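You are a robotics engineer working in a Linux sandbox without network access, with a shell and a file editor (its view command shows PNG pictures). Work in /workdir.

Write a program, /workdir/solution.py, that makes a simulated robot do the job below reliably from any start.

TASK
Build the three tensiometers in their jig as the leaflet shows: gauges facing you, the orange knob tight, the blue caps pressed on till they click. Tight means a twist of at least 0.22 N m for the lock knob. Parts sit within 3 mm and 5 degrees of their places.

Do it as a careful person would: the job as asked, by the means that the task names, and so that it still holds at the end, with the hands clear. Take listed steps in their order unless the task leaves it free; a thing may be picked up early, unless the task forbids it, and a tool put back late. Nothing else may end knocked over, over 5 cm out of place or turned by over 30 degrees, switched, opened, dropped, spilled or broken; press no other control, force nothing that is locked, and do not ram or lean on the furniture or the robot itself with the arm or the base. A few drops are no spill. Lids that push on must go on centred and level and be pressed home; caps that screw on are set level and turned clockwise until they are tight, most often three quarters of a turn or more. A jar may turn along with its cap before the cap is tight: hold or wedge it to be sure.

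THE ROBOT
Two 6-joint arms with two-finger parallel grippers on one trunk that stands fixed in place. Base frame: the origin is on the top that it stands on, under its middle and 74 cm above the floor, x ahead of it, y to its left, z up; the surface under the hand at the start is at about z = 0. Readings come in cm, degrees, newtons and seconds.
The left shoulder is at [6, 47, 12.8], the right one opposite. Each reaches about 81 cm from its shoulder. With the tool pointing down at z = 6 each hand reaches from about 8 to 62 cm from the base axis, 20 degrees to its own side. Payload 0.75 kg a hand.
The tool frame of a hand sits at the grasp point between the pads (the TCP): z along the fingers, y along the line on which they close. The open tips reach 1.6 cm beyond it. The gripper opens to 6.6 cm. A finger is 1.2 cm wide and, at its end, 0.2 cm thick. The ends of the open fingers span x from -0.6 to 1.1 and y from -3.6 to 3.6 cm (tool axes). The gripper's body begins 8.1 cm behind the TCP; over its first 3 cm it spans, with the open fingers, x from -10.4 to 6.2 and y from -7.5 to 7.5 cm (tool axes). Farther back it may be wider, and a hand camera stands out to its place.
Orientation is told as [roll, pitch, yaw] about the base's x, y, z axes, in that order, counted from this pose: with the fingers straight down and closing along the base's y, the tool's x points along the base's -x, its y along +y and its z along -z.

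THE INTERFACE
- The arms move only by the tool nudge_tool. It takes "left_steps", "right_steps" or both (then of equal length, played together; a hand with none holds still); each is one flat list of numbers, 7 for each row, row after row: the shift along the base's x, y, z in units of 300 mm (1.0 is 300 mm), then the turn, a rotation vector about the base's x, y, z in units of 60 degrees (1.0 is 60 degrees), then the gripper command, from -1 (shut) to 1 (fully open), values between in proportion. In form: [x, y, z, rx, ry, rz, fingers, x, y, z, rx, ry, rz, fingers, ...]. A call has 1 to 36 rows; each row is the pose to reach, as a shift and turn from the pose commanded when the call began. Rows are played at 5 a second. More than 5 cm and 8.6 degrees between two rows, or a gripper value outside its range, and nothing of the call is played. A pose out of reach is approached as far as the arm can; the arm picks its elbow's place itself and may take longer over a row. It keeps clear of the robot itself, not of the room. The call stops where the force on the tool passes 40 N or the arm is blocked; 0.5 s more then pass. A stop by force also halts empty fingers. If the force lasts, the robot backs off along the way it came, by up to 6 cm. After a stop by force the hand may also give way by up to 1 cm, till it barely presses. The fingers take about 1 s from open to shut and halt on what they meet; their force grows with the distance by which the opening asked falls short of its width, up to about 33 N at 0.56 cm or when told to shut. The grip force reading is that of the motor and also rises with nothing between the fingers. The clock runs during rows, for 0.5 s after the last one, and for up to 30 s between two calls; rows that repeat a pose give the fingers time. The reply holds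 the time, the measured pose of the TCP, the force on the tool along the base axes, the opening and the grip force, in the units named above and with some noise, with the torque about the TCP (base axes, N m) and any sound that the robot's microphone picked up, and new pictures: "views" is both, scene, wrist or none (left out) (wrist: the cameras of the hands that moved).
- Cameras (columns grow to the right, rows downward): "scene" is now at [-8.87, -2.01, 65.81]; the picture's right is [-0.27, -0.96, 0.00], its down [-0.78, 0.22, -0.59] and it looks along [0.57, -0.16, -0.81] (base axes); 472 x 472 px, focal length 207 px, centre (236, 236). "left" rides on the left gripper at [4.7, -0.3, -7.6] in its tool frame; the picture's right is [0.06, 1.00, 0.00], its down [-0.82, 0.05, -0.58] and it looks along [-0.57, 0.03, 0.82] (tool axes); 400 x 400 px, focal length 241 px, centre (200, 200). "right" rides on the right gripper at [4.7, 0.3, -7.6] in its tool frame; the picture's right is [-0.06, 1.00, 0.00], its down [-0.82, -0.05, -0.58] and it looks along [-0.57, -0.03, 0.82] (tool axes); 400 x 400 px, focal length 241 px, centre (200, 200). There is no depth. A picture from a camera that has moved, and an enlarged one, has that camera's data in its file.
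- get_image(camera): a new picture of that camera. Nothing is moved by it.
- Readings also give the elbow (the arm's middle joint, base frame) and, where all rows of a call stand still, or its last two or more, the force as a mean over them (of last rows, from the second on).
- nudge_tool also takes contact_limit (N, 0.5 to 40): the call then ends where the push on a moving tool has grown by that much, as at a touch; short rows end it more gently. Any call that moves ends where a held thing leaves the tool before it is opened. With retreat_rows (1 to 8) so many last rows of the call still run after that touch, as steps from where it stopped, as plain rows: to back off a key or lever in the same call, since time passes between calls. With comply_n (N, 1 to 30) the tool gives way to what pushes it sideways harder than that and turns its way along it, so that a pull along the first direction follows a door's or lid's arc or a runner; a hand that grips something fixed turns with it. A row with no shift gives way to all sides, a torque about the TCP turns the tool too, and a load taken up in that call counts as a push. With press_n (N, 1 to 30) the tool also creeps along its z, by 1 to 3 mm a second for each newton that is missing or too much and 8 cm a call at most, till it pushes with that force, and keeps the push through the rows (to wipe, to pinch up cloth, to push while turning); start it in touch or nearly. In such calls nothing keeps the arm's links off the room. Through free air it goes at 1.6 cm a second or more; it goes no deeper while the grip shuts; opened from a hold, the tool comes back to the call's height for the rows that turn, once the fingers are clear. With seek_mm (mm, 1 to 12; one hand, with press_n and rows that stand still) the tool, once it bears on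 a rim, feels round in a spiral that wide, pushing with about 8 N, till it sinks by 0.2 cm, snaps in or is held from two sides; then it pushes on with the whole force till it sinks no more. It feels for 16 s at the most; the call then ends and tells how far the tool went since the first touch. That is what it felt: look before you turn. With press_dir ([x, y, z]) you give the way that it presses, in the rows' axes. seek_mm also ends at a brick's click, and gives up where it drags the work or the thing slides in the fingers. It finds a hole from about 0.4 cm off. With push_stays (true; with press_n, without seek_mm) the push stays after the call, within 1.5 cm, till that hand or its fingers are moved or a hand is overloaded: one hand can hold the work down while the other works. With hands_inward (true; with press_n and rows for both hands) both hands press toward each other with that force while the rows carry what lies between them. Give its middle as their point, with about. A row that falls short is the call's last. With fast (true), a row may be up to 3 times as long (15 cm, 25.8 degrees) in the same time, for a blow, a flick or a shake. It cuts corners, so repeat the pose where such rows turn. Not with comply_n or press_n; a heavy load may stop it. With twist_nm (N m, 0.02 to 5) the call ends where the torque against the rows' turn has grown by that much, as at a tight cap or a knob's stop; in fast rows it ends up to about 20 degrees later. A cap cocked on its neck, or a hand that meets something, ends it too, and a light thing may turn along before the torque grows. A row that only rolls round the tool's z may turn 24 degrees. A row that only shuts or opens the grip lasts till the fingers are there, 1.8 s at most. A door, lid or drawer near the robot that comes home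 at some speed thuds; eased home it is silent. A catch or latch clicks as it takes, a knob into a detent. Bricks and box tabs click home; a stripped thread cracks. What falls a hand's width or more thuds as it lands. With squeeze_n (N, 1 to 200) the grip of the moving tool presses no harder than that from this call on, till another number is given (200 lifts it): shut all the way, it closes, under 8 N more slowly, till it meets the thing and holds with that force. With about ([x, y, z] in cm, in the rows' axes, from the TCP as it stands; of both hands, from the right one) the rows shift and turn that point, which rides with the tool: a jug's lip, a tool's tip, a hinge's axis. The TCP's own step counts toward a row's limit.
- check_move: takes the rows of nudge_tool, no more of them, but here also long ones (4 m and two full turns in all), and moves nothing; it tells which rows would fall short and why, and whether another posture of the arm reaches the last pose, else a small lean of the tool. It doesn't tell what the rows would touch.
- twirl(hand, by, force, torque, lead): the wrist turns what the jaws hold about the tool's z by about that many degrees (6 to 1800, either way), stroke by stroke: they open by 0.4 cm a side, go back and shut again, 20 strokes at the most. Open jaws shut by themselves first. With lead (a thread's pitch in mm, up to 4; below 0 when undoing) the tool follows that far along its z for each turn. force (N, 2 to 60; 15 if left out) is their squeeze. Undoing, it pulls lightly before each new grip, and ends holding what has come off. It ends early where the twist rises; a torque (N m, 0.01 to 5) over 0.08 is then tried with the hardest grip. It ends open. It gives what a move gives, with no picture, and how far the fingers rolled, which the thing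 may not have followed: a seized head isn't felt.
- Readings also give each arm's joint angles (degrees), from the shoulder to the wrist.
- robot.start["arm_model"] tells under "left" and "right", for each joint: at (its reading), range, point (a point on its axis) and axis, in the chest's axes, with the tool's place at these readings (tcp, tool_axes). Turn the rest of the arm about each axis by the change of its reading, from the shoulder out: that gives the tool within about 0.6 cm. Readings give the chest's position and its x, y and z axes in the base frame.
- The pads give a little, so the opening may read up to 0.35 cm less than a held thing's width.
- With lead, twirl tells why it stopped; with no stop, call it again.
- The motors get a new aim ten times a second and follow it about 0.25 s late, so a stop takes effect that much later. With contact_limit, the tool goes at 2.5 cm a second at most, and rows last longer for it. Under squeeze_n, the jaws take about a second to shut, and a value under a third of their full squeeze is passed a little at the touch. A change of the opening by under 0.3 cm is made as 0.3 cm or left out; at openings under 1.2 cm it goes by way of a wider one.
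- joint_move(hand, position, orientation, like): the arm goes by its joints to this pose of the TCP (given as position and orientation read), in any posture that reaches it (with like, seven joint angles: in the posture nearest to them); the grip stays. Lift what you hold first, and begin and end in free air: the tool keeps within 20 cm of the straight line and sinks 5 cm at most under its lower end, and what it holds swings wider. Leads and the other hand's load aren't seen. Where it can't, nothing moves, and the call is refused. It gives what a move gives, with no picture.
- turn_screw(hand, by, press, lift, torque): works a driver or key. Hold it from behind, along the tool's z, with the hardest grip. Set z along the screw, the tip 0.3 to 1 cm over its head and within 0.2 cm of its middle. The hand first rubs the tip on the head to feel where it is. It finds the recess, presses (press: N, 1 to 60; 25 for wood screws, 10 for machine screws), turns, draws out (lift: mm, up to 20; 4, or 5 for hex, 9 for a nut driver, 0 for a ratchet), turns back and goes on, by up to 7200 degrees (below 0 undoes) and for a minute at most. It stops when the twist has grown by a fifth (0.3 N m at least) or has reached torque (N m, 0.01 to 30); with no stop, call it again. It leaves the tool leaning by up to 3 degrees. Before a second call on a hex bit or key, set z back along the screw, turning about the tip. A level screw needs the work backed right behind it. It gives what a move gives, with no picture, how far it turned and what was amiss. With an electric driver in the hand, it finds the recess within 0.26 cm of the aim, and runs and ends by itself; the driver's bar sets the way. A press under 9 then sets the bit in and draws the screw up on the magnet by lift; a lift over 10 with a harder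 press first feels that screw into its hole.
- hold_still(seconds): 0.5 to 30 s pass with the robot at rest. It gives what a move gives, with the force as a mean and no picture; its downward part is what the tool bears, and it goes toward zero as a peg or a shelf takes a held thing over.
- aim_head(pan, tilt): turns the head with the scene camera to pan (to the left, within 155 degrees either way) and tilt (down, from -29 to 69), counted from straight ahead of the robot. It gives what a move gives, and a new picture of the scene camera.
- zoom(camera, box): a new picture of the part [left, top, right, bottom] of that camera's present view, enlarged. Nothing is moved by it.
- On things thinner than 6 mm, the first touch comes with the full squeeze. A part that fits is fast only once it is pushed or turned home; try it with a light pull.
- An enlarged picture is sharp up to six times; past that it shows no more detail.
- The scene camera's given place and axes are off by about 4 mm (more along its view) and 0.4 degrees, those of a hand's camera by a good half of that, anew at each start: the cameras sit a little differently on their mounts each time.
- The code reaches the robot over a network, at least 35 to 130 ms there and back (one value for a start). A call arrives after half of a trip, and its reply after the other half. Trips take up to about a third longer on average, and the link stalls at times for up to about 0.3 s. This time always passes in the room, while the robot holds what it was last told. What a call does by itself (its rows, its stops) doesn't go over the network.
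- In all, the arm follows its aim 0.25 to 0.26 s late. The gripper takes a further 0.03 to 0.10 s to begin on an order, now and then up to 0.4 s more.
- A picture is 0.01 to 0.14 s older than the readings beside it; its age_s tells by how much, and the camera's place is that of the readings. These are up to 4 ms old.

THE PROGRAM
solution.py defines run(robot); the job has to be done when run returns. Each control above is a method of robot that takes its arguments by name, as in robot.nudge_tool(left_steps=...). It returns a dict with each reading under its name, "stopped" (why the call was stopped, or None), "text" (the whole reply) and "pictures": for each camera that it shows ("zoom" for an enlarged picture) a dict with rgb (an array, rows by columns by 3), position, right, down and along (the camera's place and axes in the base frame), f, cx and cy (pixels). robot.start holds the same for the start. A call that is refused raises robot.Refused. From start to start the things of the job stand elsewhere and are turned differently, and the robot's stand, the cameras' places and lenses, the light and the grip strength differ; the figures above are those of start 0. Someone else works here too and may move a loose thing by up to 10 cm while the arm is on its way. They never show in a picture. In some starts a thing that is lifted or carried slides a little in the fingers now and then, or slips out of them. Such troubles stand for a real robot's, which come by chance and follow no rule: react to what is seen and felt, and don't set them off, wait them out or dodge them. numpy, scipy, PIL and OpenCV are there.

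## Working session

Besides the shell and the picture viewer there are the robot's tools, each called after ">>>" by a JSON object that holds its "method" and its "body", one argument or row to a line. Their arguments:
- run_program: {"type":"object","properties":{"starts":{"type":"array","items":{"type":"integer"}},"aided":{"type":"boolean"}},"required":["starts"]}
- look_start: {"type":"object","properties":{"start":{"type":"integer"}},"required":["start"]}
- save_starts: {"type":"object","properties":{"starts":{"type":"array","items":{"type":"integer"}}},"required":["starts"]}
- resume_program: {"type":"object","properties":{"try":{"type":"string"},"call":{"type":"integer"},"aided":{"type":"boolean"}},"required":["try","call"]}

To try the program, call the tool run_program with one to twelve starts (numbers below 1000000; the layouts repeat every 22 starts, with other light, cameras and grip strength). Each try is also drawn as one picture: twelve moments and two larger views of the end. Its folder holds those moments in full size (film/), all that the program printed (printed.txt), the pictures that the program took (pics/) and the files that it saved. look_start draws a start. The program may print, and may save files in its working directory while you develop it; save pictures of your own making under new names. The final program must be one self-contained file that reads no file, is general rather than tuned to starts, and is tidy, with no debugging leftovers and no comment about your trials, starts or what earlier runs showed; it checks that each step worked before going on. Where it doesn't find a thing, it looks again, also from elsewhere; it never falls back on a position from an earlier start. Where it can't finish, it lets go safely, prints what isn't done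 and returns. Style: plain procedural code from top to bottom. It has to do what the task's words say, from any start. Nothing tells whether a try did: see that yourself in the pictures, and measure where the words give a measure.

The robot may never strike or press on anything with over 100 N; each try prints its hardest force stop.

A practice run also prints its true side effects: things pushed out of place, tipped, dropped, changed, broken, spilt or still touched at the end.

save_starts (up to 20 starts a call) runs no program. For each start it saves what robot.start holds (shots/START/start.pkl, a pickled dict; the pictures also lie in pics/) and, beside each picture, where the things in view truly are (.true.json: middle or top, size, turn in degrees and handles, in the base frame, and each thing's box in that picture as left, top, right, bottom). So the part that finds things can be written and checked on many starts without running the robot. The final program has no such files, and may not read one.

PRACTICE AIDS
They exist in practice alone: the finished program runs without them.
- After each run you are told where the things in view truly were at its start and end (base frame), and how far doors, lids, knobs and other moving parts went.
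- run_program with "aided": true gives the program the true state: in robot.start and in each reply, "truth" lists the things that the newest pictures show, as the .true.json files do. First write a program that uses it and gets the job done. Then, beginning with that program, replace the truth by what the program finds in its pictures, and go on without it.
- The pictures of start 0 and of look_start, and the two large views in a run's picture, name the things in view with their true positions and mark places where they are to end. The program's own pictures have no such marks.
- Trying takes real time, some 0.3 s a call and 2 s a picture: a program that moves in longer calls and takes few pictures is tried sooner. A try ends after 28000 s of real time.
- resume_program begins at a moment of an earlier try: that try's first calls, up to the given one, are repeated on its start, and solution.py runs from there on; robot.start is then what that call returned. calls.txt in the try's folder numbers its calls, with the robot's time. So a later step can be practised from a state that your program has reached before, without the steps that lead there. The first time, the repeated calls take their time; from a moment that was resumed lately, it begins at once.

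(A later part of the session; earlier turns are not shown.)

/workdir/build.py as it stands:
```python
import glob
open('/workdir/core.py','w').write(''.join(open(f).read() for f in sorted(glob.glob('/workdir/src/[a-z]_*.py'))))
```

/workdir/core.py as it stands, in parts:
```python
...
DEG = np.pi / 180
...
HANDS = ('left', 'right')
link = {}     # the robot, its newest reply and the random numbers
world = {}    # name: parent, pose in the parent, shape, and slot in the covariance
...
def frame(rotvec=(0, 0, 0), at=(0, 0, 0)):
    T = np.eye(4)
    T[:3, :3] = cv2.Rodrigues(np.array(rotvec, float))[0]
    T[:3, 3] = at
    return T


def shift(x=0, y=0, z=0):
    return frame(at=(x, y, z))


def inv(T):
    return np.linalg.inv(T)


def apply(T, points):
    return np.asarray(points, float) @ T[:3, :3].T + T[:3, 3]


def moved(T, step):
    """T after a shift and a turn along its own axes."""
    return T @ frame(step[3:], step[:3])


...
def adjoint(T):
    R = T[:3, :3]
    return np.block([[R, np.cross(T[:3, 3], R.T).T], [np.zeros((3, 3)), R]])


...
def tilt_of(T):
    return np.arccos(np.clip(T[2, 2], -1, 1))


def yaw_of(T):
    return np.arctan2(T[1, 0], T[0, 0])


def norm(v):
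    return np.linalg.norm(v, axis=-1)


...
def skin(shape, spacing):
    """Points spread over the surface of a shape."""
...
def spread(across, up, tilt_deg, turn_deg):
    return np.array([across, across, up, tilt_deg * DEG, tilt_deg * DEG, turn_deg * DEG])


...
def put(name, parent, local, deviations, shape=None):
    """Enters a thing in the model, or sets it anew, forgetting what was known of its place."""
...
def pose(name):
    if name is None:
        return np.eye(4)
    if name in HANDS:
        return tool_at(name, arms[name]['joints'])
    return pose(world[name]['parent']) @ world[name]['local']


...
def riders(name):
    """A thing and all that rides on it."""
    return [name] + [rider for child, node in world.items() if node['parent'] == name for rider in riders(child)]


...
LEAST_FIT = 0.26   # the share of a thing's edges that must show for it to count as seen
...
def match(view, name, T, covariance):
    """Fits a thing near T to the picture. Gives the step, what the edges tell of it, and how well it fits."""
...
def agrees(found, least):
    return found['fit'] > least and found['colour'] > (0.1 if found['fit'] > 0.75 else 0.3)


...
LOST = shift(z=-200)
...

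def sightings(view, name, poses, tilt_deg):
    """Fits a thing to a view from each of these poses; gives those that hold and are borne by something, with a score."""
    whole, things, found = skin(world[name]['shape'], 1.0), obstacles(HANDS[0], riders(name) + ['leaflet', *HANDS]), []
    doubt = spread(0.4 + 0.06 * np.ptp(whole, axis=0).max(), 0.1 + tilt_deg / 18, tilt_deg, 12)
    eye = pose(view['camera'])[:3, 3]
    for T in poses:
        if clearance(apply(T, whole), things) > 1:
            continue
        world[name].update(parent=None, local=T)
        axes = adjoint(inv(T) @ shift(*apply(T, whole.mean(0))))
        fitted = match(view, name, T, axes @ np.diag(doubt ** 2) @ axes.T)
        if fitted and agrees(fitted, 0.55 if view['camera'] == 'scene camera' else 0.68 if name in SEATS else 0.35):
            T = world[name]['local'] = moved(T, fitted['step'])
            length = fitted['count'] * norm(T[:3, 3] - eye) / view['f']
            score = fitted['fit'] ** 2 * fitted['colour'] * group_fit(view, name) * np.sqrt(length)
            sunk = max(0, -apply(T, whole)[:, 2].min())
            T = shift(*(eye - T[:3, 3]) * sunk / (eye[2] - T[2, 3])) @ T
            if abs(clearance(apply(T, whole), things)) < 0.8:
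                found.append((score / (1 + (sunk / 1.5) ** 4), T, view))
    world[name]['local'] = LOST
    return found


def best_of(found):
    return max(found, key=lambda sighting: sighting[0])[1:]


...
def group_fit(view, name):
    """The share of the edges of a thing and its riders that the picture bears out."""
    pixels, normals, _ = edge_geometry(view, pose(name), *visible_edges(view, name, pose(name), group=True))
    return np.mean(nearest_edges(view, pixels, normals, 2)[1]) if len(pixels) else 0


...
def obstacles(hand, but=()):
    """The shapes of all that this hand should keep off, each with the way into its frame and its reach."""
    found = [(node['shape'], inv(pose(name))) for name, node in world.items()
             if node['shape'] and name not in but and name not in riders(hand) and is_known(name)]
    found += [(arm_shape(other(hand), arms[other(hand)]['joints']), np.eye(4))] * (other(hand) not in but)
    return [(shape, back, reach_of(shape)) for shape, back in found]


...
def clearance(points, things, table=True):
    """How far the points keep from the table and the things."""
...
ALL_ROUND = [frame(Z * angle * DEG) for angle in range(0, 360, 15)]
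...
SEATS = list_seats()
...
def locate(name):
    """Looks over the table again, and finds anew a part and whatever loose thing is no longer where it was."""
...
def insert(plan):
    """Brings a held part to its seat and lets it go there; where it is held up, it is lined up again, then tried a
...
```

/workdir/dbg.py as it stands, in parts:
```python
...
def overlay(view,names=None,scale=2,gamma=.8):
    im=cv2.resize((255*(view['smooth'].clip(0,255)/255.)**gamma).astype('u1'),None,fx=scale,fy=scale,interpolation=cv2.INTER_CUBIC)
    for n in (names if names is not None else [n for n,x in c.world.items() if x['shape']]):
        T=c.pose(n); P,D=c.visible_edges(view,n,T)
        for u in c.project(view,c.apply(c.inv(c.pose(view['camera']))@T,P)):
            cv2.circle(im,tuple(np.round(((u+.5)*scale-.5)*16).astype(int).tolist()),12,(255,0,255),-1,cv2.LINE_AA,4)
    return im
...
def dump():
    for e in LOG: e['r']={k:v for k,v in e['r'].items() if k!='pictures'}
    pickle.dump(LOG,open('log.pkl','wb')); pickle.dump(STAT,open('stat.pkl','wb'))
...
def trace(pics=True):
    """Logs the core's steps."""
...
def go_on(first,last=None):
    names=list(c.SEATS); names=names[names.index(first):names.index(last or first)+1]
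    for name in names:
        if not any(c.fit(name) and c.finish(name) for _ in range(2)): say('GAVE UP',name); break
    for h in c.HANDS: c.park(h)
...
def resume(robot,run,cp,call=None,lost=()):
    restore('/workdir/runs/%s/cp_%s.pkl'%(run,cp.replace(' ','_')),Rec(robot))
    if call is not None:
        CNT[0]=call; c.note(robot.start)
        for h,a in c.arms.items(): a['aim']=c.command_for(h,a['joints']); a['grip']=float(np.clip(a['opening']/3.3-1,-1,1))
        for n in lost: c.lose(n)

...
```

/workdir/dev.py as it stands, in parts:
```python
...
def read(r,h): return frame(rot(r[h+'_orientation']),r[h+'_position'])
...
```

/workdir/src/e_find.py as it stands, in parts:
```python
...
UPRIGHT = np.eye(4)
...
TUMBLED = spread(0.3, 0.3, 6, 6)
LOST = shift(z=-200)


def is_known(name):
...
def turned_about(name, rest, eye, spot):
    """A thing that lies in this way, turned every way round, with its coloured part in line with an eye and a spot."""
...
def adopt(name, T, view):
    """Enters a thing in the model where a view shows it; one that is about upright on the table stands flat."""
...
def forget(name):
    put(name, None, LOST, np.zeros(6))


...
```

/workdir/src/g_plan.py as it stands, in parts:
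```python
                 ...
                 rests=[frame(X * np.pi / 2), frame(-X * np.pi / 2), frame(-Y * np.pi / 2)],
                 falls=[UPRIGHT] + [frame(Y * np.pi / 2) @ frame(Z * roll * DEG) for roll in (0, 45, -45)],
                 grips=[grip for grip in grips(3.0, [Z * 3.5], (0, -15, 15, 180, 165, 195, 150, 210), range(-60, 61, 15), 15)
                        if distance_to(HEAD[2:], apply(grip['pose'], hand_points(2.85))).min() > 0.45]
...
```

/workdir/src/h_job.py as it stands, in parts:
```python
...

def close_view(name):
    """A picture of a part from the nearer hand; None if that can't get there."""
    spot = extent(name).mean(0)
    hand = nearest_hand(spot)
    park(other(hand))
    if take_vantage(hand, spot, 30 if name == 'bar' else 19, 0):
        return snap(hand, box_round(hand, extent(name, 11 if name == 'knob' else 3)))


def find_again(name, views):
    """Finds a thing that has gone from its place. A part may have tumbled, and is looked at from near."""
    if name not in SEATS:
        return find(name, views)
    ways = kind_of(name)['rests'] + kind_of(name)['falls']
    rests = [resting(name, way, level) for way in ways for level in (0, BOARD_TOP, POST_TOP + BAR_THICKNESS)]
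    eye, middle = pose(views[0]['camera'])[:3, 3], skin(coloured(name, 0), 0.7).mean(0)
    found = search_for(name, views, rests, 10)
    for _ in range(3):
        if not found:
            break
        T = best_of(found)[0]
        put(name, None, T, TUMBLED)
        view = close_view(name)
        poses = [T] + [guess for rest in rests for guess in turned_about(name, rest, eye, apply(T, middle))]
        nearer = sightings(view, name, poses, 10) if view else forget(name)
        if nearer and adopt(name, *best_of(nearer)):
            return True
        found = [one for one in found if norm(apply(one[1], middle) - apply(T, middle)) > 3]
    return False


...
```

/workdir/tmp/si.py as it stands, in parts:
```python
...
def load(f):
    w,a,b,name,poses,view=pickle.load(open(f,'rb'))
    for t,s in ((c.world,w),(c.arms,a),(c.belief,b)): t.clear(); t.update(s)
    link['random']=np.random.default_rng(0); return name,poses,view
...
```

```bash
cd /workdir && cp core.py tmp/core_old.py && python3 - <<'EOF'
p='src/e_find.py'; s=open(p).read()
a=s.index('def sightings('); b=s.index('def best_of(')
s=s[:a]+'''def fit_from(view, name, T, tilt_deg):
    """Fits a thing to a view from a pose nearby. Gives a score, the pose and how well it fits."""
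    whole = skin(world[name]['shape'], 1.0)
    doubt = spread(0.4 + 0.06 * np.ptp(whole, axis=0).max(), 0.1 + tilt_deg / 18, tilt_deg, 12)
    world[name].update(parent=None, local=T)
    axes = adjoint(inv(T) @ shift(*apply(T, whole.mean(0))))
    fitted = match(view, name, T, axes @ np.diag(doubt ** 2) @ axes.T)
    if not fitted or not agrees(fitted, LEAST_FIT):
        return 0, T, None
    T = world[name]['local'] = moved(T, fitted['step'])
    length = fitted['count'] * norm(T[:3, 3] - pose(view['camera'])[:3, 3]) / view['f']
    return fitted['fit'] ** 2 * fitted['colour'] * group_fit(view, name) * np.sqrt(length), T, fitted


def sightings(view, name, poses, tilt_deg):
    """Fits a thing to a view from each of these poses, and on from the best where it may lie askew.
    Gives the poses that hold and are borne by something, with a score."""
    whole, things = skin(world[name]['shape'], 1.0), obstacles(HANDS[0], riders(name) + ['leaflet', *HANDS])
    fits = [fit_from(view, name, T, tilt_deg) for T in poses if clearance(apply(T, whole), things) < 1]
    for _ in range(3 * (tilt_deg > 1)):
        fits.sort(key=lambda one: -one[0])
        fits[:12] = [max(one, fit_from(view, name, one[1], tilt_deg), key=lambda one: one[0]) for one in fits[:12]]
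    world[name]['local'] = LOST
    eye, found = pose(view['camera'])[:3, 3], []
    for score, T, fitted in fits:
        if fitted and agrees(fitted, 0.55 if view['camera'] == 'scene camera' else 0.68 if name in SEATS else 0.35):
            sunk = max(0, -apply(T, whole)[:, 2].min())
            T = shift(*(eye - T[:3, 3]) * sunk / (eye[2] - T[2, 3])) @ T
            if abs(clearance(apply(T, whole), things)) < 0.8:
                found.append((score / (1 + (sunk / 1.5) ** 4), T, view))
    return found


'''+s[b:]
open(p,'w').write(s)
EOF
python3 build.py; grep -n "def skin" -A22 src/a_base.py; cat > tmp/si_reg2.py <<'EOF'
import sys; sys.path.insert(0,'/workdir'); sys.path.insert(0,'/workdir/tmp')
import pickle, glob, copy, re, time, numpy as np, dbg, core as c, cv2
L=[x for x in pickle.load(open('/workdir/tmp/si_index.pkl','rb')) if x[2]!='scene camera' and x[3]>250 and any(s in x[0] for s in sys.argv[2:])]
for k,(f,*_) in enumerate(L):
    if k%2!=int(sys.argv[1]): continue
    w,a,b,name,poses,view=pickle.load(open(f,'rb'))
    for t,s in ((c.world,w),(c.arms,a),(c.belief,b)): t.clear(); t.update(copy.deepcopy(s))
    c.link['random']=np.random.default_rng(0); out=[]; t0=time.time()
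    view=dict(view,maps={})
    found=sorted(c.sightings(view,name,poses,10),key=lambda o:-o[0])
    out+=['%.2f %s t%.0f;'%(sc,T[:3,3].round(1),c.tilt_of(T)*57.3) for sc,T,_ in found[:1]]
    if found: c.put(name,None,found[0][1],np.zeros(6))
    im=cv2.resize(dbg.overlay(view,[name],2),(400,400),interpolation=cv2.INTER_AREA); cv2.putText(im,'%d %s'%(k,out[0][:4] if out else '-'),(4,20),0,.7,(255,255,0),2); cv2.imwrite('/workdir/tmp/sr_%02d.png'%k,im[...,::-1])
    n=int(f.split('si_')[1][:4]); old=[l for l in open(f.split('si_')[0]+'log.txt') if l.startswith('%d SIGHT'%n) and 'scene' not in l]
    print(k,f.split('/')[-2],n,name,*out,'| OLD',old[0].split(name)[1].split(';')[0].strip() if old else None,'%.0fs'%(time.time()-t0),flush=True)
EOF
export OMP_NUM_THREADS=1; (timeout 570 python3 tmp/si_reg2.py 0 /044_ /043_ /042_ /041_ > tmp/sr0.txt 2>&1 &  timeout 570 python3 tmp/si_reg2.py 1 /044_ /043_ /042_ /041_ > tmp/sr1.txt 2>&1; wait); cat tmp/sr0.txt tmp/sr1.txt | sort -n | cut -c1-150
```

```text
170:def skin(shape, spacing):
171-    """Points spread over the surface of a shape."""
172-    points = []
173-    for solid in shape:
174-        if 'planes' in solid:
175-            for a, b, c in solid['corners'][ConvexHull(solid['corners']).simplices]:
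176-                count = 1 + int(max(norm(b - a), norm(c - a), norm(c - b)) / spacing)
177-                points += [[a + ((b - a) * i + (c - a) * j) / count] for i in range(count + 1) for j in range(count + 1 - i)]
178-        else:
179-            for z in np.linspace(*solid['span'], 2 + int(np.ptp(solid['span']) / spacing)):
180-                points.append(apply(solid['base'], circle(solid['radius'], z, 6 + int(6 * solid['radius'] / spacing))))
181-    points = np.vstack(points)
182-    return points[np.unique((points * 2 / spacing).round(), axis=0, return_index=True)[1]]
0 041_start45 127 tip 2 1.66 [ 34.4 -15.9   2.7] t90; | OLD 76 1.63 [ 34.4 -15.9   2.5] t89 y62 4s
1 041_start45 146 tip 2 1.69 [ 34.5 -15.9   2.7] t90; | OLD 76 1.71 [ 34.5 -15.9   2.7] t90 y93 4s
2 041_start45 170 tip 2 1.75 [ 34.5 -15.9   2.7] t90; | OLD 76 1.66 [ 34.5 -15.8   2.6] t89 y-74 4s
3 041_start45 197 tip 2 1.77 [ 34.4 -15.9   2.6] t89; | OLD 76 1.71 [ 34.4 -15.9   2.7] t90 y83 4s
4 041_start45 210 tip 2 1.68 [ 34.5 -15.9   2.5] t89; | OLD 76 1.62 [ 34.5 -16.    2.9] t91 y-21 4s
5 041_start49 630 cap 2 1.43 [ 14.4 -30.6   0.1] t0; | OLD 79 1.43 [ 14.4 -30.6   0.1] t0 y3 3s
6 041_start50 152 red shaft 1.87 [33.1  9.3  2.6] t90; | OLD 76 1.82 [33.1  9.3  2.6] t90 y-38 6s
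7 041_start50 649 cap 2 1.17 [  9.1 -29.    0. ] t0; | OLD 79 1.16 [  9.1 -28.9  -0.2] t0 y4 4s
8 041_start51 774 cap 2 1.12 [ 36.3 -22.3  11.9] t1; | OLD 79 1.08 [ 36.3 -22.3  11.9] t1 y-1 3s
9 041_start52 606 cap 1 1.05 [ 28.1 -64.5   1.9] t179; | OLD 79 1.04 [ 28.1 -64.6   1.8] t179 y-179 3s
10 041_start54 177 yellow shaft 1.64 [31.9 15.9  2.1] t19; | OLD 76 1.53 [31.9 15.9  2.1] t19 y-3 5s
11 041_start54 636 cap 2 1.52 [  8.3 -20.5   0. ] t1; | OLD 79 1.49 [  8.3 -20.4  -0.1] t1 y-1 3s
12 041_start56 305 cap 1 1.44 [ 19.5 -37.5   0. ] t0; | OLD 79 1.40 [ 19.5 -37.5   0. ] t0 y-9 3s
13 041_start57 505 head 0 0.03 [18.1 -4.7  1.3] t62; | OLD None 8s
14 041_start57 508 head 0 | OLD None 8s
15 041_start57 512 head 0 | OLD None 5s
16 041_start57 516 head 0 | OLD None 5s
17 041_start57 544 head 0 | OLD None 6s
18 041_start57 558 head 0 | OLD 181 0.49 [3.2 1.9 3.8] t94 y-74 7s
19 041_start57 624 head 2 | OLD None 8s
20 041_start57 627 head 2 | OLD None 9s
21 041_start57 631 head 2 | OLD None 6s
22 041_start57 635 head 2 | OLD None 5s
23 041_start57 638 head 2 | OLD None 6s
24 041_start57 645 head 2 | OLD None 6s
25 041_start57 648 head 2 | OLD None 7s
26 041_start57 652 head 2 | OLD None 5s
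27 041_start57 663 head 2 0.12 [4.6 2.5 1.6] t8; | OLD 181 0.13 [4.8 2.7 1.7] t8 y144 7s
28 041_start57 670 head 2 0.11 [18.  -5.4  1.5] t79; | OLD 181 1.00 [22.  -1.4 -0.2] t95 y70 8s
29 041_start57 673 head 2 | OLD None 9s
30 041_start57 677 head 2 | OLD None 6s
31 041_start57 682 head 2 | OLD None 6s
32 041_start57 685 head 2 | OLD None 10s
33 041_start57 692 head 2 | OLD None 7s
34 041_start57 704 head 2 0.16 [4.4 3.1 1.8] t3; | OLD 181 0.12 [4.3 2.7 1.8] t1 y-144 7s
35 041_start57 736 head 2 | OLD 181 0.76 [21.5 -0.5 -0.4] t94 y93 9s
36 041_start57 746 head 2 | OLD None 9s
37 041_start57 749 head 2 0.04 [15.8 -5.7  3.5] t89; | OLD 181 0.07 [17.7 -1.5  0.4] t79 y7 9s
38 041_start57 753 head 2 | OLD None 6s
39 041_start57 757 head 2 | OLD None 6s
40 041_start57 761 head 2 | OLD None 6s
41 041_start57 768 head 2 | OLD None 7s
42 041_start57 788 head 2 | OLD None 7s
43 041_start65 565 head 1 1.49 [ 32.9 -21.9   1.6] t92; | OLD 181 1.49 [ 32.9 -21.9   1.6] t92 y98 8s
44 042_start80 300 bar 4.55 [ 22.7 -10.2   0.1] t0; | OLD 19 3.42 [ 22.6 -10.4   0.6] t10 y-1 4s
45 042_start85 1123 head 0 1.95 [ 35.1 -26.2   2.3] t32; | OLD 181 1.92 [ 35.1 -26.2   2.3] t32 y32 11s
46 042_start87 242 bar 3.78 [ 12.4 -11.9   0.1] t1; | OLD 19 3.82 [ 12.4 -11.8   0. ] t1 y-2 5s
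47 043_start91 560 head 2 1.81 [ 50.4 -45.7   1.7] t88; | OLD 181 1.67 [ 50.4 -45.7   1.8] t91 y-167 6s
48 043_start91 570 head 2 1.88 [ 50.4 -45.6   1.7] t89; | OLD 181 1.90 [ 50.4 -45.6   1.7] t89 y-168 7s
49 043_start91 583 head 2 1.96 [ 50.4 -45.6   1.8] t90; | OLD 181 1.93 [ 50.4 -45.7   1.9] t90 y-167 6s
50 043_start91 619 head 2 1.61 [ 46.5 -46.9   1.7] t89; | OLD 181 1.61 [ 46.6 -46.9   1.7] t88 y-172 10s
51 043_start95 609 cap 1 1.51 [ 25.7 -43.4   0. ] t1; | OLD 79 1.50 [ 25.7 -43.4  -0. ] t1 y-7 4s
52 044_start14 293 bar 4.30 [ 22.2 -10.2   0.2] t0; | OLD 19 3.53 [ 22.2 -10.5   0.6] t9 y-1 4s
53 044_start16 515 head 1 1.76 [ 35.7 -44.9   5.4] t123; | OLD None 14s
54 044_start16 518 head 1 1.53 [ 35.8 -45.    5.2] t122; | OLD None 15s
55 044_start16 521 head 1 | OLD None 9s
56 044_start16 527 head 1 | OLD None 9s
57 044_start16 539 head 1 0.73 [ 53.  -33.1   2. ] t91; | OLD 253 0.79 [ 49.6 -31.4   2.8] t66 y-166 9s
58 044_start16 558 head 1 0.66 [ 36.4 -49.8   1.5] t87; | OLD 253 0.14 [ 32.7 -48.2   1.4] t70 y-3 14s
59 044_start16 582 head 1 1.92 [ 35.  -45.    4.5] t109; | OLD 253 1.92 [ 35.2 -45.    4.3] t107 y-126 14s
60 044_start16 642 head 2 1.48 [ 34.7 -47.2   2.2] t24; | OLD 253 1.36 [ 34.8 -47.3   2.2] t24 y1 14s
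61 044_start16 711 cap 1 1.50 [ 11.1 -15.    0. ] t1; | OLD 79 1.50 [ 11.1 -15.    0. ] t1 y-3 4s
62 044_start28 581 cap 1 1.31 [ 11.4 -23.6   0. ] t0; | OLD 79 1.29 [ 11.4 -23.6   0. ] t0 y2 4s
63 044_start33 784 cap 2 1.07 [ 27.3 -30.1   0. ] t0; | OLD 79 1.05 [ 27.3 -30.1   0. ] t0 y-4 5s
64 044_start35 220 bar 3.96 [ 22.9 -23.8   0.1] t0; | OLD 19 3.62 [ 22.8 -23.8   0.2] t0 y-19 4s
65 044_start37 476 head 0 0.72 [ 36.4 -25.6  12.7] t85; | OLD 253 0.60 [ 36.4 -24.9  13. ] t85 y-178 15s
66 044_start37 496 head 0 0.29 [ 41.5 -25.6   2.4] t102; | OLD 253 0.34 [ 32.6 -22.5  13.5] t90 y178 14s
67 044_start37 568 head 2 | OLD None 16s
68 044_start37 571 head 2 | OLD None 13s
69 044_start37 577 head 2 1.60 [ 40.1 -25.6   3.4] t116; | OLD None 13s
70 044_start37 589 head 2 1.69 [ 40.1 -25.6   3.4] t116; | OLD 253 1.69 [ 40.1 -25.6   3.4] t116 y0 14s
```

```bash
cd /workdir && cat > tmp/t102.py <<'EOF'
import sys; sys.path.insert(0,'/workdir')
import pickle, glob, numpy as np, dbg, core as c
for f in sys.argv[1:]:
    w,a,b,name,poses,view=pickle.load(open(f,'rb'))
    for t,s in ((c.world,w),(c.arms,a),(c.belief,b)): t.clear(); t.update(s)
    c.link['random']=np.random.default_rng(0)
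    parent,local=c.world[name]['home']; H=c.pose(parent)@local
    whole, things = c.skin(c.world[name]['shape'], 1.0), c.obstacles('left', c.riders(name) + ['leaflet', *c.HANDS])
    P=[T for T in poses if c.clearance(c.apply(T, whole), things) < 1]
    fits=[(c.fit_from(view,name,T,10),T) for T in P]
    fits.sort(key=lambda o:-o[0][0])
    d=lambda T:'%s t%.0f y%.0f'%(T[:3,3].round(1),c.tilt_of(T)*57.3,c.yaw_of(T)*57.3)
    print(len(P),sum(o[0][0]>0 for o in fits))
    for (sc,T,f),T0 in fits[:14]: print('%.2f'%sc,d(T),'fit %.2f'%f['fit'],f['count'],'from',d(T0))
    print('upright ones')
    for (sc,T,f),T0 in fits:
        if c.tilt_of(T0)<.1 and abs(c.yaw_of(T0))<.6: print('%.2f'%sc,d(T),'from',d(T0))
    T=H
    for i in range(4):
        sc,T,f=c.fit_from(view,name,T,10); print('home',sc,d(T),f and f['fit'])
EOF
OMP_NUM_THREADS=1 python3 tmp/t102.py runs/044_start37/si_0476_546.pkl
```

```text
253 115
0.78 [ 42.4 -29.3   2.6] t32 y-96 fit 0.60 243 from [ 44.1 -29.8   1.6] t40 y-91
0.42 [ 42.4 -30.9   1. ] t105 y-32 fit 0.52 122 from [ 44.3 -32.2   1.5] t90 y0
0.41 [ 40.8 -30.5   0.4] t85 y-36 fit 0.50 123 from [ 43.2 -31.9   1.5] t90 y-30
0.39 [ 33.  -27.7  13.5] t91 y180 fit 0.74 32 from [ 34.3 -26.9  13.6] t90 y180
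0.34 [ 41.  -27.4   2.6] t14 y29 fit 0.42 262 from [ 42.4 -29.    1.6] t0 y30
0.34 [ 37.3 -28.1   5.4] t90 y-93 fit 0.44 245 from [ 39.2 -28.4   5. ] t90 y180
0.33 [ 36.4 -24.9  12.9] t85 y96 fit 0.75 18 from [ 36.8 -24.9  13.2] t90 y90
0.28 [ 41.1 -27.4   2.1] t12 y65 fit 0.41 250 from [ 42.4 -29.    1.6] t0 y60
0.27 [ 41.6 -26.2   1.6] t91 y176 fit 0.47 145 from [ 44.3 -27.8   1.5] t90 y180
0.26 [ 42.8 -25.8  -0.5] t74 y-32 fit 0.38 138 from [ 44.3 -27.8   1.5] t90 y-90
0.26 [ 36.3 -25.2  13. ] t88 y-143 fit 0.65 24 from [ 36.8 -24.9  13.2] t90 y180
0.23 [ 40.9 -27.1  -0.9] t57 y-33 fit 0.43 151 from [ 42.4 -28.9   1.5] t90 y-30
0.22 [ 43.8 -26.4   0.6] t83 y-38 fit 0.47 124 from [ 44.1 -27.4   3.1] t90 y-30
0.22 [ 32.9 -28.8  13.5] t89 y176 fit 0.48 62 from [ 33.2 -26.6  13.6] t90 y150
upright ones
0.34 [ 41.  -27.4   2.6] t14 y29 from [ 42.4 -29.    1.6] t0 y30
0.22 [ 42.7 -29.2   1.4] t18 y-33 from [ 42.4 -29.    1.6] t0 y-30
0.20 [ 41.1 -27.5   2.1] t11 y1 from [ 42.4 -29.    1.6] t0 y0
0.16 [ 42.1 -28.8  -0.7] t5 y3 from [ 43.7 -29.7  -0. ] t0 y0
0.12 [ 42.8 -29.   -1.4] t7 y-38 from [ 43.7 -29.7  -0. ] t0 y-30
0.00 [ 43.7 -29.7  -0. ] t0 y30 from [ 43.7 -29.7  -0. ] t0 y30
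0.00 [ 34.  -24.6  11.7] t0 y0 from [ 34.  -24.6  11.7] t0 y0
0.00 [ 34.  -24.6  11.7] t0 y30 from [ 34.  -24.6  11.7] t0 y30
0.00 [ 34.  -24.6  11.7] t0 y-30 from [ 34.  -24.6  11.7] t0 y-30
home 0.20118408114080574 [ 41.4 -27.1   2.1] t18 y8 0.3330380244036232
home 0.3496588766689179 [ 41.3 -27.2   2.3] t17 y13 0.43141289673788186
home 0.23723938007057008 [ 41.4 -27.2   2.3] t17 y11 0.43750961051526915
home 1.2022731580310924 [ 42.4 -29.3   2.5] t32 y15 0.628488231432607
```

```bash
cd /workdir && python3 - <<'EOF'
p='src/e_find.py'; s=open(p).read()
s=s.replace('''        fits[:12] = [max(one, fit_from(view, name, one[1], tilt_deg), key=lambda one: one[0]) for one in fits[:12]]
''','''        poses = [T for _, T, _ in fits[:12]] + [T @ turn for _, T, _ in fits[:1] for turn in ALL_ROUND[::2]]
        fits += [fit_from(view, name, T, tilt_deg) for T in poses]
''')
s=s.replace("0.55 if view['camera'] == 'scene camera' else 0.68 if name in SEATS else 0.35","0.55 if view['camera'] == 'scene camera' or name in SEATS else 0.35")
open(p,'w').write(s)
EOF
python3 build.py; export OMP_NUM_THREADS=1; (timeout 570 python3 tmp/si_reg2.py 0 /044_ /043_ /042_ /041_ > tmp/sr0.txt 2>&1 &  timeout 570 python3 tmp/si_reg2.py 1 /044_ /043_ /042_ /041_ > tmp/sr1.txt 2>&1; wait); cat tmp/sr0.txt tmp/sr1.txt | sort -n | grep -v "[0-9] | OLD None" | cut -d' ' -f1,3- | cut -c1-110
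```

```text
0 127 tip 2 1.67 [ 34.4 -15.9   2.6] t90; | OLD 76 1.63 [ 34.4 -15.9   2.5] t89 y62 7s
1 146 tip 2 1.72 [ 34.5 -15.9   2.7] t90; | OLD 76 1.71 [ 34.5 -15.9   2.7] t90 y93 7s
2 170 tip 2 1.75 [ 34.5 -15.9   2.7] t90; | OLD 76 1.66 [ 34.5 -15.8   2.6] t89 y-74 8s
3 197 tip 2 1.72 [ 34.4 -15.9   2.8] t90; | OLD 76 1.71 [ 34.4 -15.9   2.7] t90 y83 7s
4 210 tip 2 1.70 [ 34.5 -15.9   2.6] t89; | OLD 76 1.62 [ 34.5 -16.    2.9] t91 y-21 7s
5 630 cap 2 1.45 [ 14.3 -30.6   0.1] t0; | OLD 79 1.43 [ 14.4 -30.6   0.1] t0 y3 6s
6 152 red shaft 1.92 [33.1  9.3  2.6] t90; | OLD 76 1.82 [33.1  9.3  2.6] t90 y-38 10s
7 649 cap 2 1.18 [  9.1 -29.    0. ] t0; | OLD 79 1.16 [  9.1 -28.9  -0.2] t0 y4 7s
8 774 cap 2 1.16 [ 36.3 -22.3  11.8] t1; | OLD 79 1.08 [ 36.3 -22.3  11.9] t1 y-1 7s
9 606 cap 1 1.06 [ 28.1 -64.5   1.9] t179; | OLD 79 1.04 [ 28.1 -64.6   1.8] t179 y-179 6s
10 177 yellow shaft 1.72 [31.9 15.9  2.1] t19; | OLD 76 1.53 [31.9 15.9  2.1] t19 y-3 9s
11 636 cap 2 1.58 [  8.3 -20.5   0. ] t1; | OLD 79 1.49 [  8.3 -20.4  -0.1] t1 y-1 7s
12 305 cap 1 1.45 [ 19.5 -37.5   0. ] t0; | OLD 79 1.40 [ 19.5 -37.5   0. ] t0 y-9 6s
13 505 head 0 0.09 [20.8 -5.   1.5] t77; | OLD None 10s
18 558 head 0 0.28 [4.8 2.5 1.7] t8; | OLD 181 0.49 [3.2 1.9 3.8] t94 y-74 9s
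19 624 head 2 0.05 [19.7 -4.9  1.3] t61; | OLD None 11s
25 648 head 2 0.61 [-7.4  4.7  5.2] t90; | OLD None 11s
27 663 head 2 0.44 [3.5 1.8 4.1] t78; | OLD 181 0.13 [4.8 2.7 1.7] t8 y144 9s
28 670 head 2 0.11 [18.  -5.4  1.5] t79; | OLD 181 1.00 [22.  -1.4 -0.2] t95 y70 10s
32 685 head 2 0.08 [ 0.3 -6.6  3.8] t90; | OLD None 14s
34 704 head 2 0.17 [3.1 1.8 4.3] t91; | OLD 181 0.12 [4.3 2.7 1.8] t1 y-144 9s
35 736 head 2 0.05 [19.5 -5.7  1.4] t71; | OLD 181 0.76 [21.5 -0.5 -0.4] t94 y93 10s
36 746 head 2 0.08 [18.8 -5.7  1.4] t67; | OLD None 11s
37 749 head 2 0.24 [19.2 -6.   1.4] t71; | OLD 181 0.07 [17.7 -1.5  0.4] t79 y7 12s
41 768 head 2 0.73 [-7.8  3.6  6.1] t90; | OLD None 10s
42 788 head 2 0.32 [ 2.7 -1.3  2.8] t92; | OLD None 11s
43 565 head 1 1.50 [ 32.9 -21.9   1.6] t92; | OLD 181 1.49 [ 32.9 -21.9   1.6] t92 y98 11s
44 300 bar 4.55 [ 22.7 -10.2   0.1] t0; | OLD 19 3.42 [ 22.6 -10.4   0.6] t10 y-1 8s
45 1123 head 0 1.94 [ 35.1 -26.2   2.3] t32; | OLD 181 1.92 [ 35.1 -26.2   2.3] t32 y32 15s
46 242 bar 4.01 [ 12.4 -11.9   0.1] t1; | OLD 19 3.82 [ 12.4 -11.8   0. ] t1 y-2 9s
47 560 head 2 1.80 [ 50.4 -45.7   1.7] t88; | OLD 181 1.67 [ 50.4 -45.7   1.8] t91 y-167 9s
48 570 head 2 1.91 [ 50.4 -45.6   1.7] t89; | OLD 181 1.90 [ 50.4 -45.6   1.7] t89 y-168 10s
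49 583 head 2 1.97 [ 50.4 -45.6   1.7] t90; | OLD 181 1.93 [ 50.4 -45.7   1.9] t90 y-167 10s
50 619 head 2 1.64 [ 46.6 -46.9   1.7] t89; | OLD 181 1.61 [ 46.6 -46.9   1.7] t88 y-172 14s
51 609 cap 1 1.51 [ 25.7 -43.4   0. ] t1; | OLD 79 1.50 [ 25.7 -43.4  -0. ] t1 y-7 6s
52 293 bar 4.30 [ 22.2 -10.2   0.2] t0; | OLD 19 3.53 [ 22.2 -10.5   0.6] t9 y-1 8s
53 515 head 1 1.79 [ 35.7 -44.9   5.4] t123; | OLD None 17s
54 518 head 1 1.64 [ 35.8 -45.    5.3] t123; | OLD None 17s
55 521 head 1 0.99 [ 52.1 -39.3   3.1] t100; | OLD None 11s
56 527 head 1 0.55 [ 51.9 -59.8   2.9] t95; | OLD None 12s
57 539 head 1 1.05 [ 49.7 -31.3   2.6] t66; | OLD 253 0.79 [ 49.6 -31.4   2.8] t66 y-166 11s
58 558 head 1 1.29 [ 34.9 -47.3   2.2] t26; | OLD 253 0.14 [ 32.7 -48.2   1.4] t70 y-3 17s
59 582 head 1 1.98 [ 35.  -45.    4.5] t109; | OLD 253 1.92 [ 35.2 -45.    4.3] t107 y-126 18s
60 642 head 2 1.53 [ 34.7 -47.3   2.2] t24; | OLD 253 1.36 [ 34.8 -47.3   2.2] t24 y1 16s
61 711 cap 1 1.50 [ 11.1 -15.    0. ] t1; | OLD 79 1.50 [ 11.1 -15.    0. ] t1 y-3 7s
62 581 cap 1 1.32 [ 11.4 -23.6   0. ] t0; | OLD 79 1.29 [ 11.4 -23.6   0. ] t0 y2 6s
63 784 cap 2 1.09 [ 27.3 -30.1   0. ] t0; | OLD 79 1.05 [ 27.3 -30.1   0. ] t0 y-4 7s
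64 220 bar 3.99 [ 22.8 -23.8   0.2] t0; | OLD 19 3.62 [ 22.8 -23.8   0.2] t0 y-19 8s
65 476 head 0 1.81 [ 42.4 -29.3   2.5] t32; | OLD 253 0.60 [ 36.4 -24.9  13. ] t85 y-178 18s
66 496 head 0 0.72 [ 38.7 -25.9   2.7] t107; | OLD 253 0.34 [ 32.6 -22.5  13.5] t90 y178 17s
67 568 head 2 0.78 [ 1.1 -0.8  9.8] t16; | OLD None 18s
69 577 head 2 1.60 [ 40.1 -25.6   3.4] t116; | OLD None 17s
70 589 head 2 1.68 [ 40.1 -25.6   3.4] t116; | OLD 253 1.69 [ 40.1 -25.6   3.4] t116 y0 17s
```

```bash
cd /workdir && python3 - <<'EOF'
import cv2,numpy as np,pickle
ims=[cv2.imread('tmp/sr_%02d.png'%k) for k in (55,57,66,28,35,67)]
cv2.imwrite('tmp/a.png',np.vstack([np.hstack(ims[:3]),np.hstack(ims[3:])]))
import sys; sys.path.insert(0,'.')
w=pickle.load(open('runs/044_start16/si_0521_604.pkl','rb'))[0]; print(w['leaflet']['local'][:3,3])
EOF
```

```text
[ 52.5 -17.    0. ]
```

View /workdir/tmp/a.png

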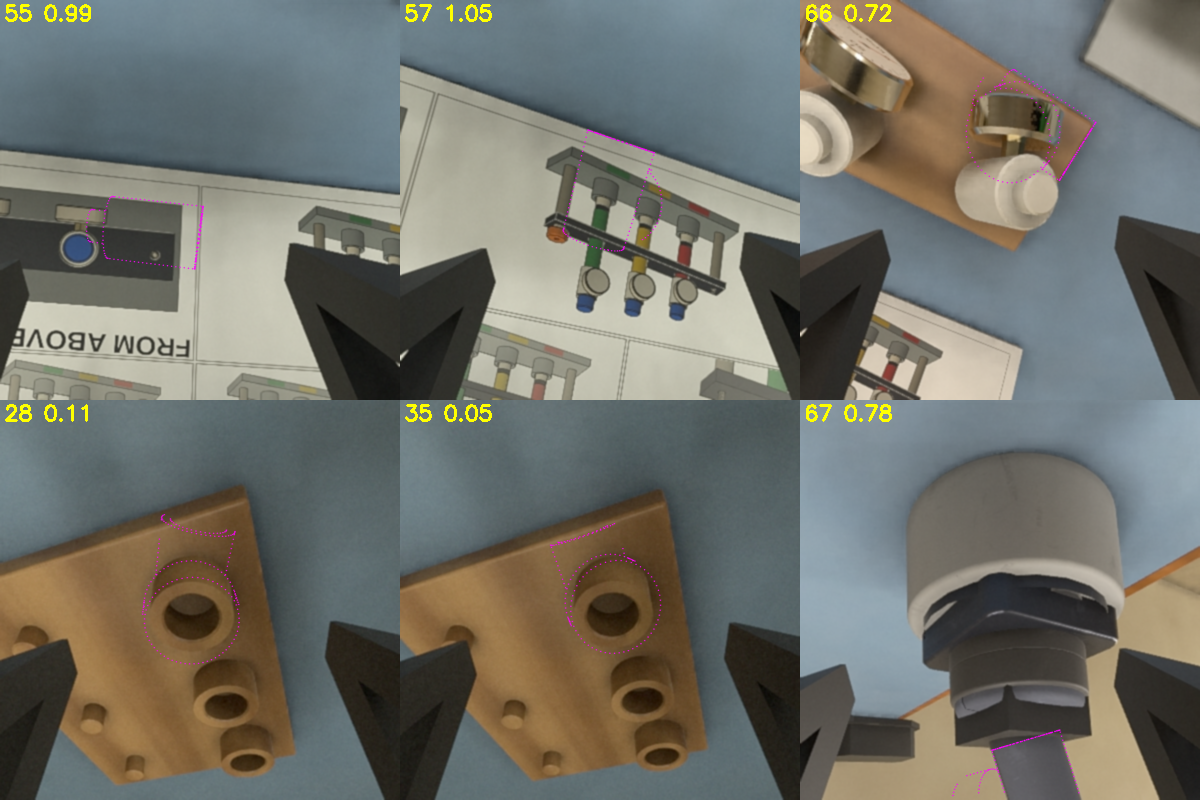

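```bash
cd /workdir && python3 - <<'EOF'
p='src/g_plan.py'; s=open(p).read()
s=s.replace('''                 falls=[UPRIGHT] + [frame(Y * np.pi / 2) @ frame(Z * roll * DEG) for roll in (0, 45, -45)],
''','''                 falls=[frame(Y * np.pi / 2) @ frame(Z * roll * DEG) for roll in (0, 45, -45)]
                 + [frame(axis * 28 * DEG) for axis in (0 * X, X, -X, Y, -Y)],
''')
open(p,'w').write(s)
p='src/h_job.py'; s=open(p).read()
s=s.replace('''def close_view(name):
    """A picture of a part from the nearer hand; None if that can't get there."""''','''def close_view(name, heading_deg=0):
    """A picture of a part from the nearer hand; None if that can't get there."""''')
s=s.replace("30 if name == 'bar' else 19, 0):","30 if name == 'bar' else 19, heading_deg):")
s=s.replace('''    for _ in range(3):
        if not found:
            break
        T = best_of(found)[0]
        put(name, None, T, TUMBLED)
        view = close_view(name)
        poses = [T] + [guess for rest in rests for guess in turned_about(name, rest, eye, apply(T, middle))]
        nearer = sightings(view, name, poses, 10) if view else forget(name)
        if nearer and adopt(name, *best_of(nearer)):
            return True
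        found = [one for one in found if norm(apply(one[1], middle) - apply(T, middle)) > 3]
    return False
''','''    for heading in (0, 60, -60):
        if not found:
            break
        T = best_of(found)[0]
        put(name, None, T, TUMBLED)
        view, spot = close_view(name, heading), apply(T, middle)
        poses = [T] + [guess for rest in rests for guess in turned_about(name, rest, eye, spot)]
        nearer = [one for one in sightings(view, name, poses, 10) if one[0] > LEAST_SCORE] if view else forget(name)
        if nearer and adopt(name, *best_of(nearer)):
            return True
        found = [(score - LEAST_SCORE * (norm(apply(T, middle) - spot) < 3), T, view) for score, T, view in found]
        found = [one for one in found if one[0] > 0]
    return False
''')
open(p,'w').write(s)
p='src/e_find.py'; s=open(p).read()
s=s.replace('''LOST = shift(z=-200)
''','''LOST = shift(z=-200)
LEAST_SCORE = 0.85   # below this, a part that is seen from near is taken for a chance likeness
''')
open(p,'w').write(s)
EOF
python3 build.py; for d in runs/0[2-4]*_start*; do if [ -f $d/log.txt ] && ! grep -q DROP $d/log.txt && grep -q "FIT cap 2\|FIT head" $d/log.txt; then echo $(basename $d) $(grep -c "STOPPED.*left the tool" $d/log.txt); fi; done | awk '{n++; if($2>0){k++; printf "%s ",$0}} END{print "\n",k,"of",n}'; sed -n 150,200p dbg.py; cat tmp/sol_full.py; ls tmp/sol_*
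```

```text
026_start24 1 043_start91 1 044_start14 1 044_start16 1 044_start37 1 
 5 of 63
        for n in lost: c.lose(n)

class Replay:
    """Offline stand-in that gives back the logged replies of a run from call n on."""
    class Refused(Exception): pass
    def __init__(s,run,n):
        s.L=pickle.load(open('/workdir/runs/%s/log.pkl'%run,'rb')); s.n=n
        files=sorted(glob.glob('/workdir/runs/%s/pics/*_zoom.png'%run),key=lambda f:int(f.split('/')[-1].split('_')[0]))
        s.files=dict(zip([e['n'] for e in s.L if e['call']=='zoom'],files)); s.start=s.L[n]['r']
    def __getattr__(s,name):
        def f(**kw):
            if name=='check_move' and s.L[s.n+1]['call']!=name: return dict(text='')
            while s.L[s.n+1]['call']!=name and (name=='zoom' or s.L[s.n+1]['call']=='check_move'):
                s.n+=1
                if s.L[s.n]['call']=='nudge_tool': c.note(s.L[s.n]['r'])
            if s.L[s.n+1]['call']!=name: return [e['r'] for e in s.L[:s.n+1] if e['call']==name][-1]
            s.n+=1; e=s.L[s.n]
            r=dict(e['r'])
            if name=='zoom': r['pictures']={'zoom':pic(s.files[s.n])}
            return r
        return f
def slider(which):
    """Practice only: grips these parts higher than the model thinks, once, as if they had slid."""
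    t0,s0=c.take,c.settle; which=dict(which)
    def take(plan):
        def settle(hand,goal,*a):
            up=which.pop(plan['name'],0)
            if up: say('SLIDE',plan['name'],up)
            return s0(hand,c.shift(z=up)@goal,*a)
        c.settle=settle
        try: return t0(plan)
        finally: c.settle=s0
    c.take=take
    n0=c.notice_slide
    def notice_slide(view,hand,name):
        T=c.pose(name); n0(view,hand,name)
        if not np.allclose(T,c.pose(name)): say('NOTICED',name,d6(c.pose(name),T))
    c.notice_slide=notice_slide
import sys; sys.path.insert(0, '/workdir')
import dbg, core as c
dbg.trace(); dbg.LIMIT[0]=2000
def run(robot):
    try:
        c.run(dbg.Rec(robot))
    except dbg.Enough:
        print('call limit')
    finally:
        dbg.dump()
tmp/sol_drop.py
tmp/sol_full.py
tmp/sol_slide.py
```

```bash
cd /workdir && cat > solution.py <<'EOF'
import sys; sys.path.insert(0, '/workdir')
import dbg, core as c
dbg.trace(); dbg.LIMIT[0]=2000
def run(robot):
    try:
        dbg.resume(robot, '044_start37', 'head 0', 469, ['head 0'])
        c.locate('head 0')
        dbg.go_on('head 0', 'head 2')
    finally:
        dbg.dump()
EOF
sed -n 466,472p runs/044_start37/calls.txt | cut -c1-150
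```

```text
466 897.4 s nudge_tool
467 898.8 s nudge_tool
468 901.3 s nudge_tool
469 902.3 s nudge_tool
470 905.9 s nudge_tool
471 906.0 s zoom
472 906.1 s zoom
```

>>> {"method": "resume_program", "body": {
  "try": "044_start37",
  "call": 469
}}

```text
start 37: the program ran to its end; ended at 1106 s after 108 calls; force stops 0; side effects: none; picture: runs/045_start37/film.png
truly, at the start (base frame, cm): porous tip middle [32.9, 28.4, 4.9], turned 153.0 degrees; tensiometer shaft middle [37.6, 19.0, 5.4], turned 153.0 degrees; gauge head middle [41.0, -29.6, 4.4], turned -80.0 degrees; porous tip middle [30.1, 22.9, 4.9], turned 153.0 degrees; tensiometer shaft middle [34.7, 13.5, 6.4], turned 153.0 degrees; gauge head middle [40.5, -36.2, 4.4], turned -103.0 degrees; porous tip middle [27.3, 17.4, 4.9], turned 153.0 degrees; tensiometer shaft middle [40.4, 24.6, 7.4], turned 153.0 degrees; gauge head middle [40.0, -43.4, 4.4], turned -88.0 degrees; steady bar middle [15.4, -14.0, 0.6], turned -111.0 degrees; filler cap middle [17.3, -33.4, 0.9], turned 160.0 degrees; filler cap middle [21.7, -38.4, 0.9], turned -180.0 degrees; filler cap middle [10.0, -33.5, 0.9], turned 148.0 degrees; lock knob middle [28.6, -41.6, 1.1], turned -166.0 degrees; shaft board middle [33.8, 21.0, 1.8], turned -117.0 degrees; gauge board middle [40.3, -36.3, 1.5], turned -94.0 degrees
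truly, at the end (base frame, cm): porous tip middle [30.5, -4.5, 4.9], turned 105.0 degrees; tensiometer shaft middle [30.5, -4.5, 10.4], turned 122.0 degrees; gauge head middle [29.3, -4.5, 15.2], turned -87.0 degrees; porous tip middle [30.5, -12.0, 4.9], turned 165.0 degrees; tensiometer shaft middle [30.5, -12.0, 11.4], turned -179.0 degrees; gauge head middle [29.3, -12.1, 17.2], turned -89.0 degrees; porous tip middle [30.5, -19.5, 4.9], turned -101.0 degrees; tensiometer shaft middle [30.5, -19.5, 12.4], turned -2.0 degrees; gauge head middle [29.3, -19.6, 19.2], turned -89.0 degrees; steady bar middle [30.6, -11.9, 11.1], turned -90.0 degrees; filler cap middle [17.3, -33.4, 0.9], turned 160.0 degrees; filler cap middle [21.7, -38.4, 0.9], turned -180.0 degrees; filler cap middle [10.0, -33.5, 0.9], turned 148.0 degrees; lock knob middle [30.5, -25.5, 12.7], turned -125.0 degrees; gauge board middle [40.1, -36.3, 1.5], turned -94.0 degrees; leaflet middle [60.6, -43.4, 13.3], turned -95.0 degrees
```

```bash
cd /workdir && grep -E "PLAN|SIGHT|ADOPT|LOCATE|TURNS_UP|LAY_DOWN|FIT |NO |LOWER|TAKE " runs/045_start37/log.txt | cut -c1-170; cat > solution.py <<'EOF'
import sys; sys.path.insert(0, '/workdir')
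import dbg, core as c
dbg.trace(); dbg.LIMIT[0]=2000
def run(robot):
    try:
        dbg.resume(robot, '044_start16', 'head 1', 508, ['head 1'])
        c.locate('head 1')
        dbg.go_on('head 1', 'head 2')
    finally:
        dbg.dump()
EOF
```

```text
473 SIGHT scene camera head 0 396 1.85 [ 44.3 -29.9   1.2] t40 y23; 1.79 [ 43.5 -29.3   2.3] t41 y22; 1.73 [ 43.9 -29.6   1.3] t35 y1;
473 SIGHT scene camera head 0 396 1.85 [ 43.7 -29.5   2.2] t42 y21; 1.77 [ 43.8 -29.5   2. ] t41 y19; 1.76 [ 43.5 -29.4   2.4] t42 y21;
476 SIGHT right camera head 0 397 1.81 [ 42.4 -29.3   2.6] t32 y17; 1.80 [ 42.4 -29.3   2.6] t32 y17; 1.80 [ 42.4 -29.3   2.6] t32 y17;
476 ADOPT head 0 True [ 42.4  -29.31   2.62] tilt 32 yaw 17 fit 0.76 col 1.00
476 LOCATE ['head 0'] True
476 PLAN head 0 right at [ 42.4  -29.31   2.62] tilt 32 (head 160 lean 10 z 6.4) (head 150 lean 30 z 16.9) spin 0 w 3.00
485 TAKE ['head 0'] True
489 look right jig NO 0.84,0.00 d0.13 | red shaft + 0.94,1.00 d0.12 | head 0 + 0.73,1.00 d0.22 
507 LOWER ['head 0'] -0.01
511 FIT head 0 True [-0.02  0.03  0.04 -0.26 -3.82  0.64] t 1010.70
511 PLAN head 1 right at [ 42.01 -36.28   1.59] tilt 0 (head -13 lean 15 z 5.9) (head 0 lean 15 z 18.9) spin 0 w 3.00
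520 TAKE ['head 1'] True
539 LOWER ['head 1'] -0.09
543 FIT head 1 True [-0.03 -0.   -0.03  0.41 -3.6   0.65] t 1057.00
543 PLAN head 2 right at [ 41.35 -43.3    1.62] tilt 0 (head 2 lean 15 z 6.0) (head -0 lean 15 z 20.9) spin 0 w 3.00
550 TAKE ['head 2'] True
572 LOWER ['head 2'] -0.05
576 FIT head 2 True [-0.05 -0.01  0.02  0.34 -3.36  0.76] t 1101.10
```

>>> {"method": "resume_program", "body": {
  "try": "044_start16",
  "call": 508
}}

```text
start 16: the program ran to its end; ended at 1610 s after 201 calls; force stops 0; side effects: none; picture: runs/046_start16/film.png
truly, at the start (base frame, cm): porous tip middle [28.6, 27.4, 4.9], turned 174.0 degrees; tensiometer shaft middle [36.3, 20.4, 5.4], turned 174.0 degrees; gauge head middle [39.6, -33.3, 4.4], turned -95.0 degrees; porous tip middle [27.9, 21.2, 4.9], turned 174.0 degrees; tensiometer shaft middle [35.7, 14.2, 6.4], turned 174.0 degrees; gauge head middle [37.4, -39.5, 4.4], turned -118.0 degrees; porous tip middle [27.3, 15.0, 4.9], turned 174.0 degrees; tensiometer shaft middle [36.9, 26.6, 7.4], turned 174.0 degrees; gauge head middle [34.9, -46.3, 4.4], turned -103.0 degrees; steady bar middle [20.5, -11.1, 0.6], turned -88.0 degrees; filler cap middle [11.0, -22.7, 0.9], turned -151.0 degrees; filler cap middle [11.0, -31.5, 0.9], turned -150.0 degrees; filler cap middle [23.7, -47.6, 0.9], turned 143.0 degrees; lock knob middle [25.3, -54.3, 1.1], turned 140.0 degrees; shaft board middle [32.1, 20.8, 1.8], turned -96.0 degrees; gauge board middle [37.1, -39.6, 1.5], turned -109.0 degrees
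truly, at the end (base frame, cm): porous tip middle [30.5, -4.5, 4.9], turned 135.0 degrees; tensiometer shaft middle [30.5, -4.5, 10.4], turned 121.0 degrees; gauge head middle [29.3, -4.5, 15.2], turned -89.0 degrees; porous tip middle [30.4, -12.0, 4.9], turned 91.0 degrees; tensiometer shaft middle [30.5, -12.0, 11.4], turned 120.0 degrees; gauge head middle [39.9, -44.7, 3.3], turned 49.0 degrees; porous tip middle [30.5, -19.5, 4.9], turned 46.0 degrees; tensiometer shaft middle [30.5, -19.5, 12.4], turned 28.0 degrees; gauge head middle [29.3, -12.1, 17.2], turned -82.0 degrees; steady bar middle [30.6, -12.1, 11.1], turned -90.0 degrees; filler cap middle [11.0, -22.7, 0.9], turned -151.0 degrees; filler cap middle [11.0, -31.5, 0.9], turned -150.0 degrees; filler cap middle [23.7, -47.6, 0.9], turned 143.0 degrees; lock knob middle [30.5, -25.5, 12.7], turned -176.0 degrees; gauge board middle [39.2, -40.0, 1.5], turned -116.0 degrees; leaflet middle [60.8, -38.8, 13.3], turned -92.0 degrees
```

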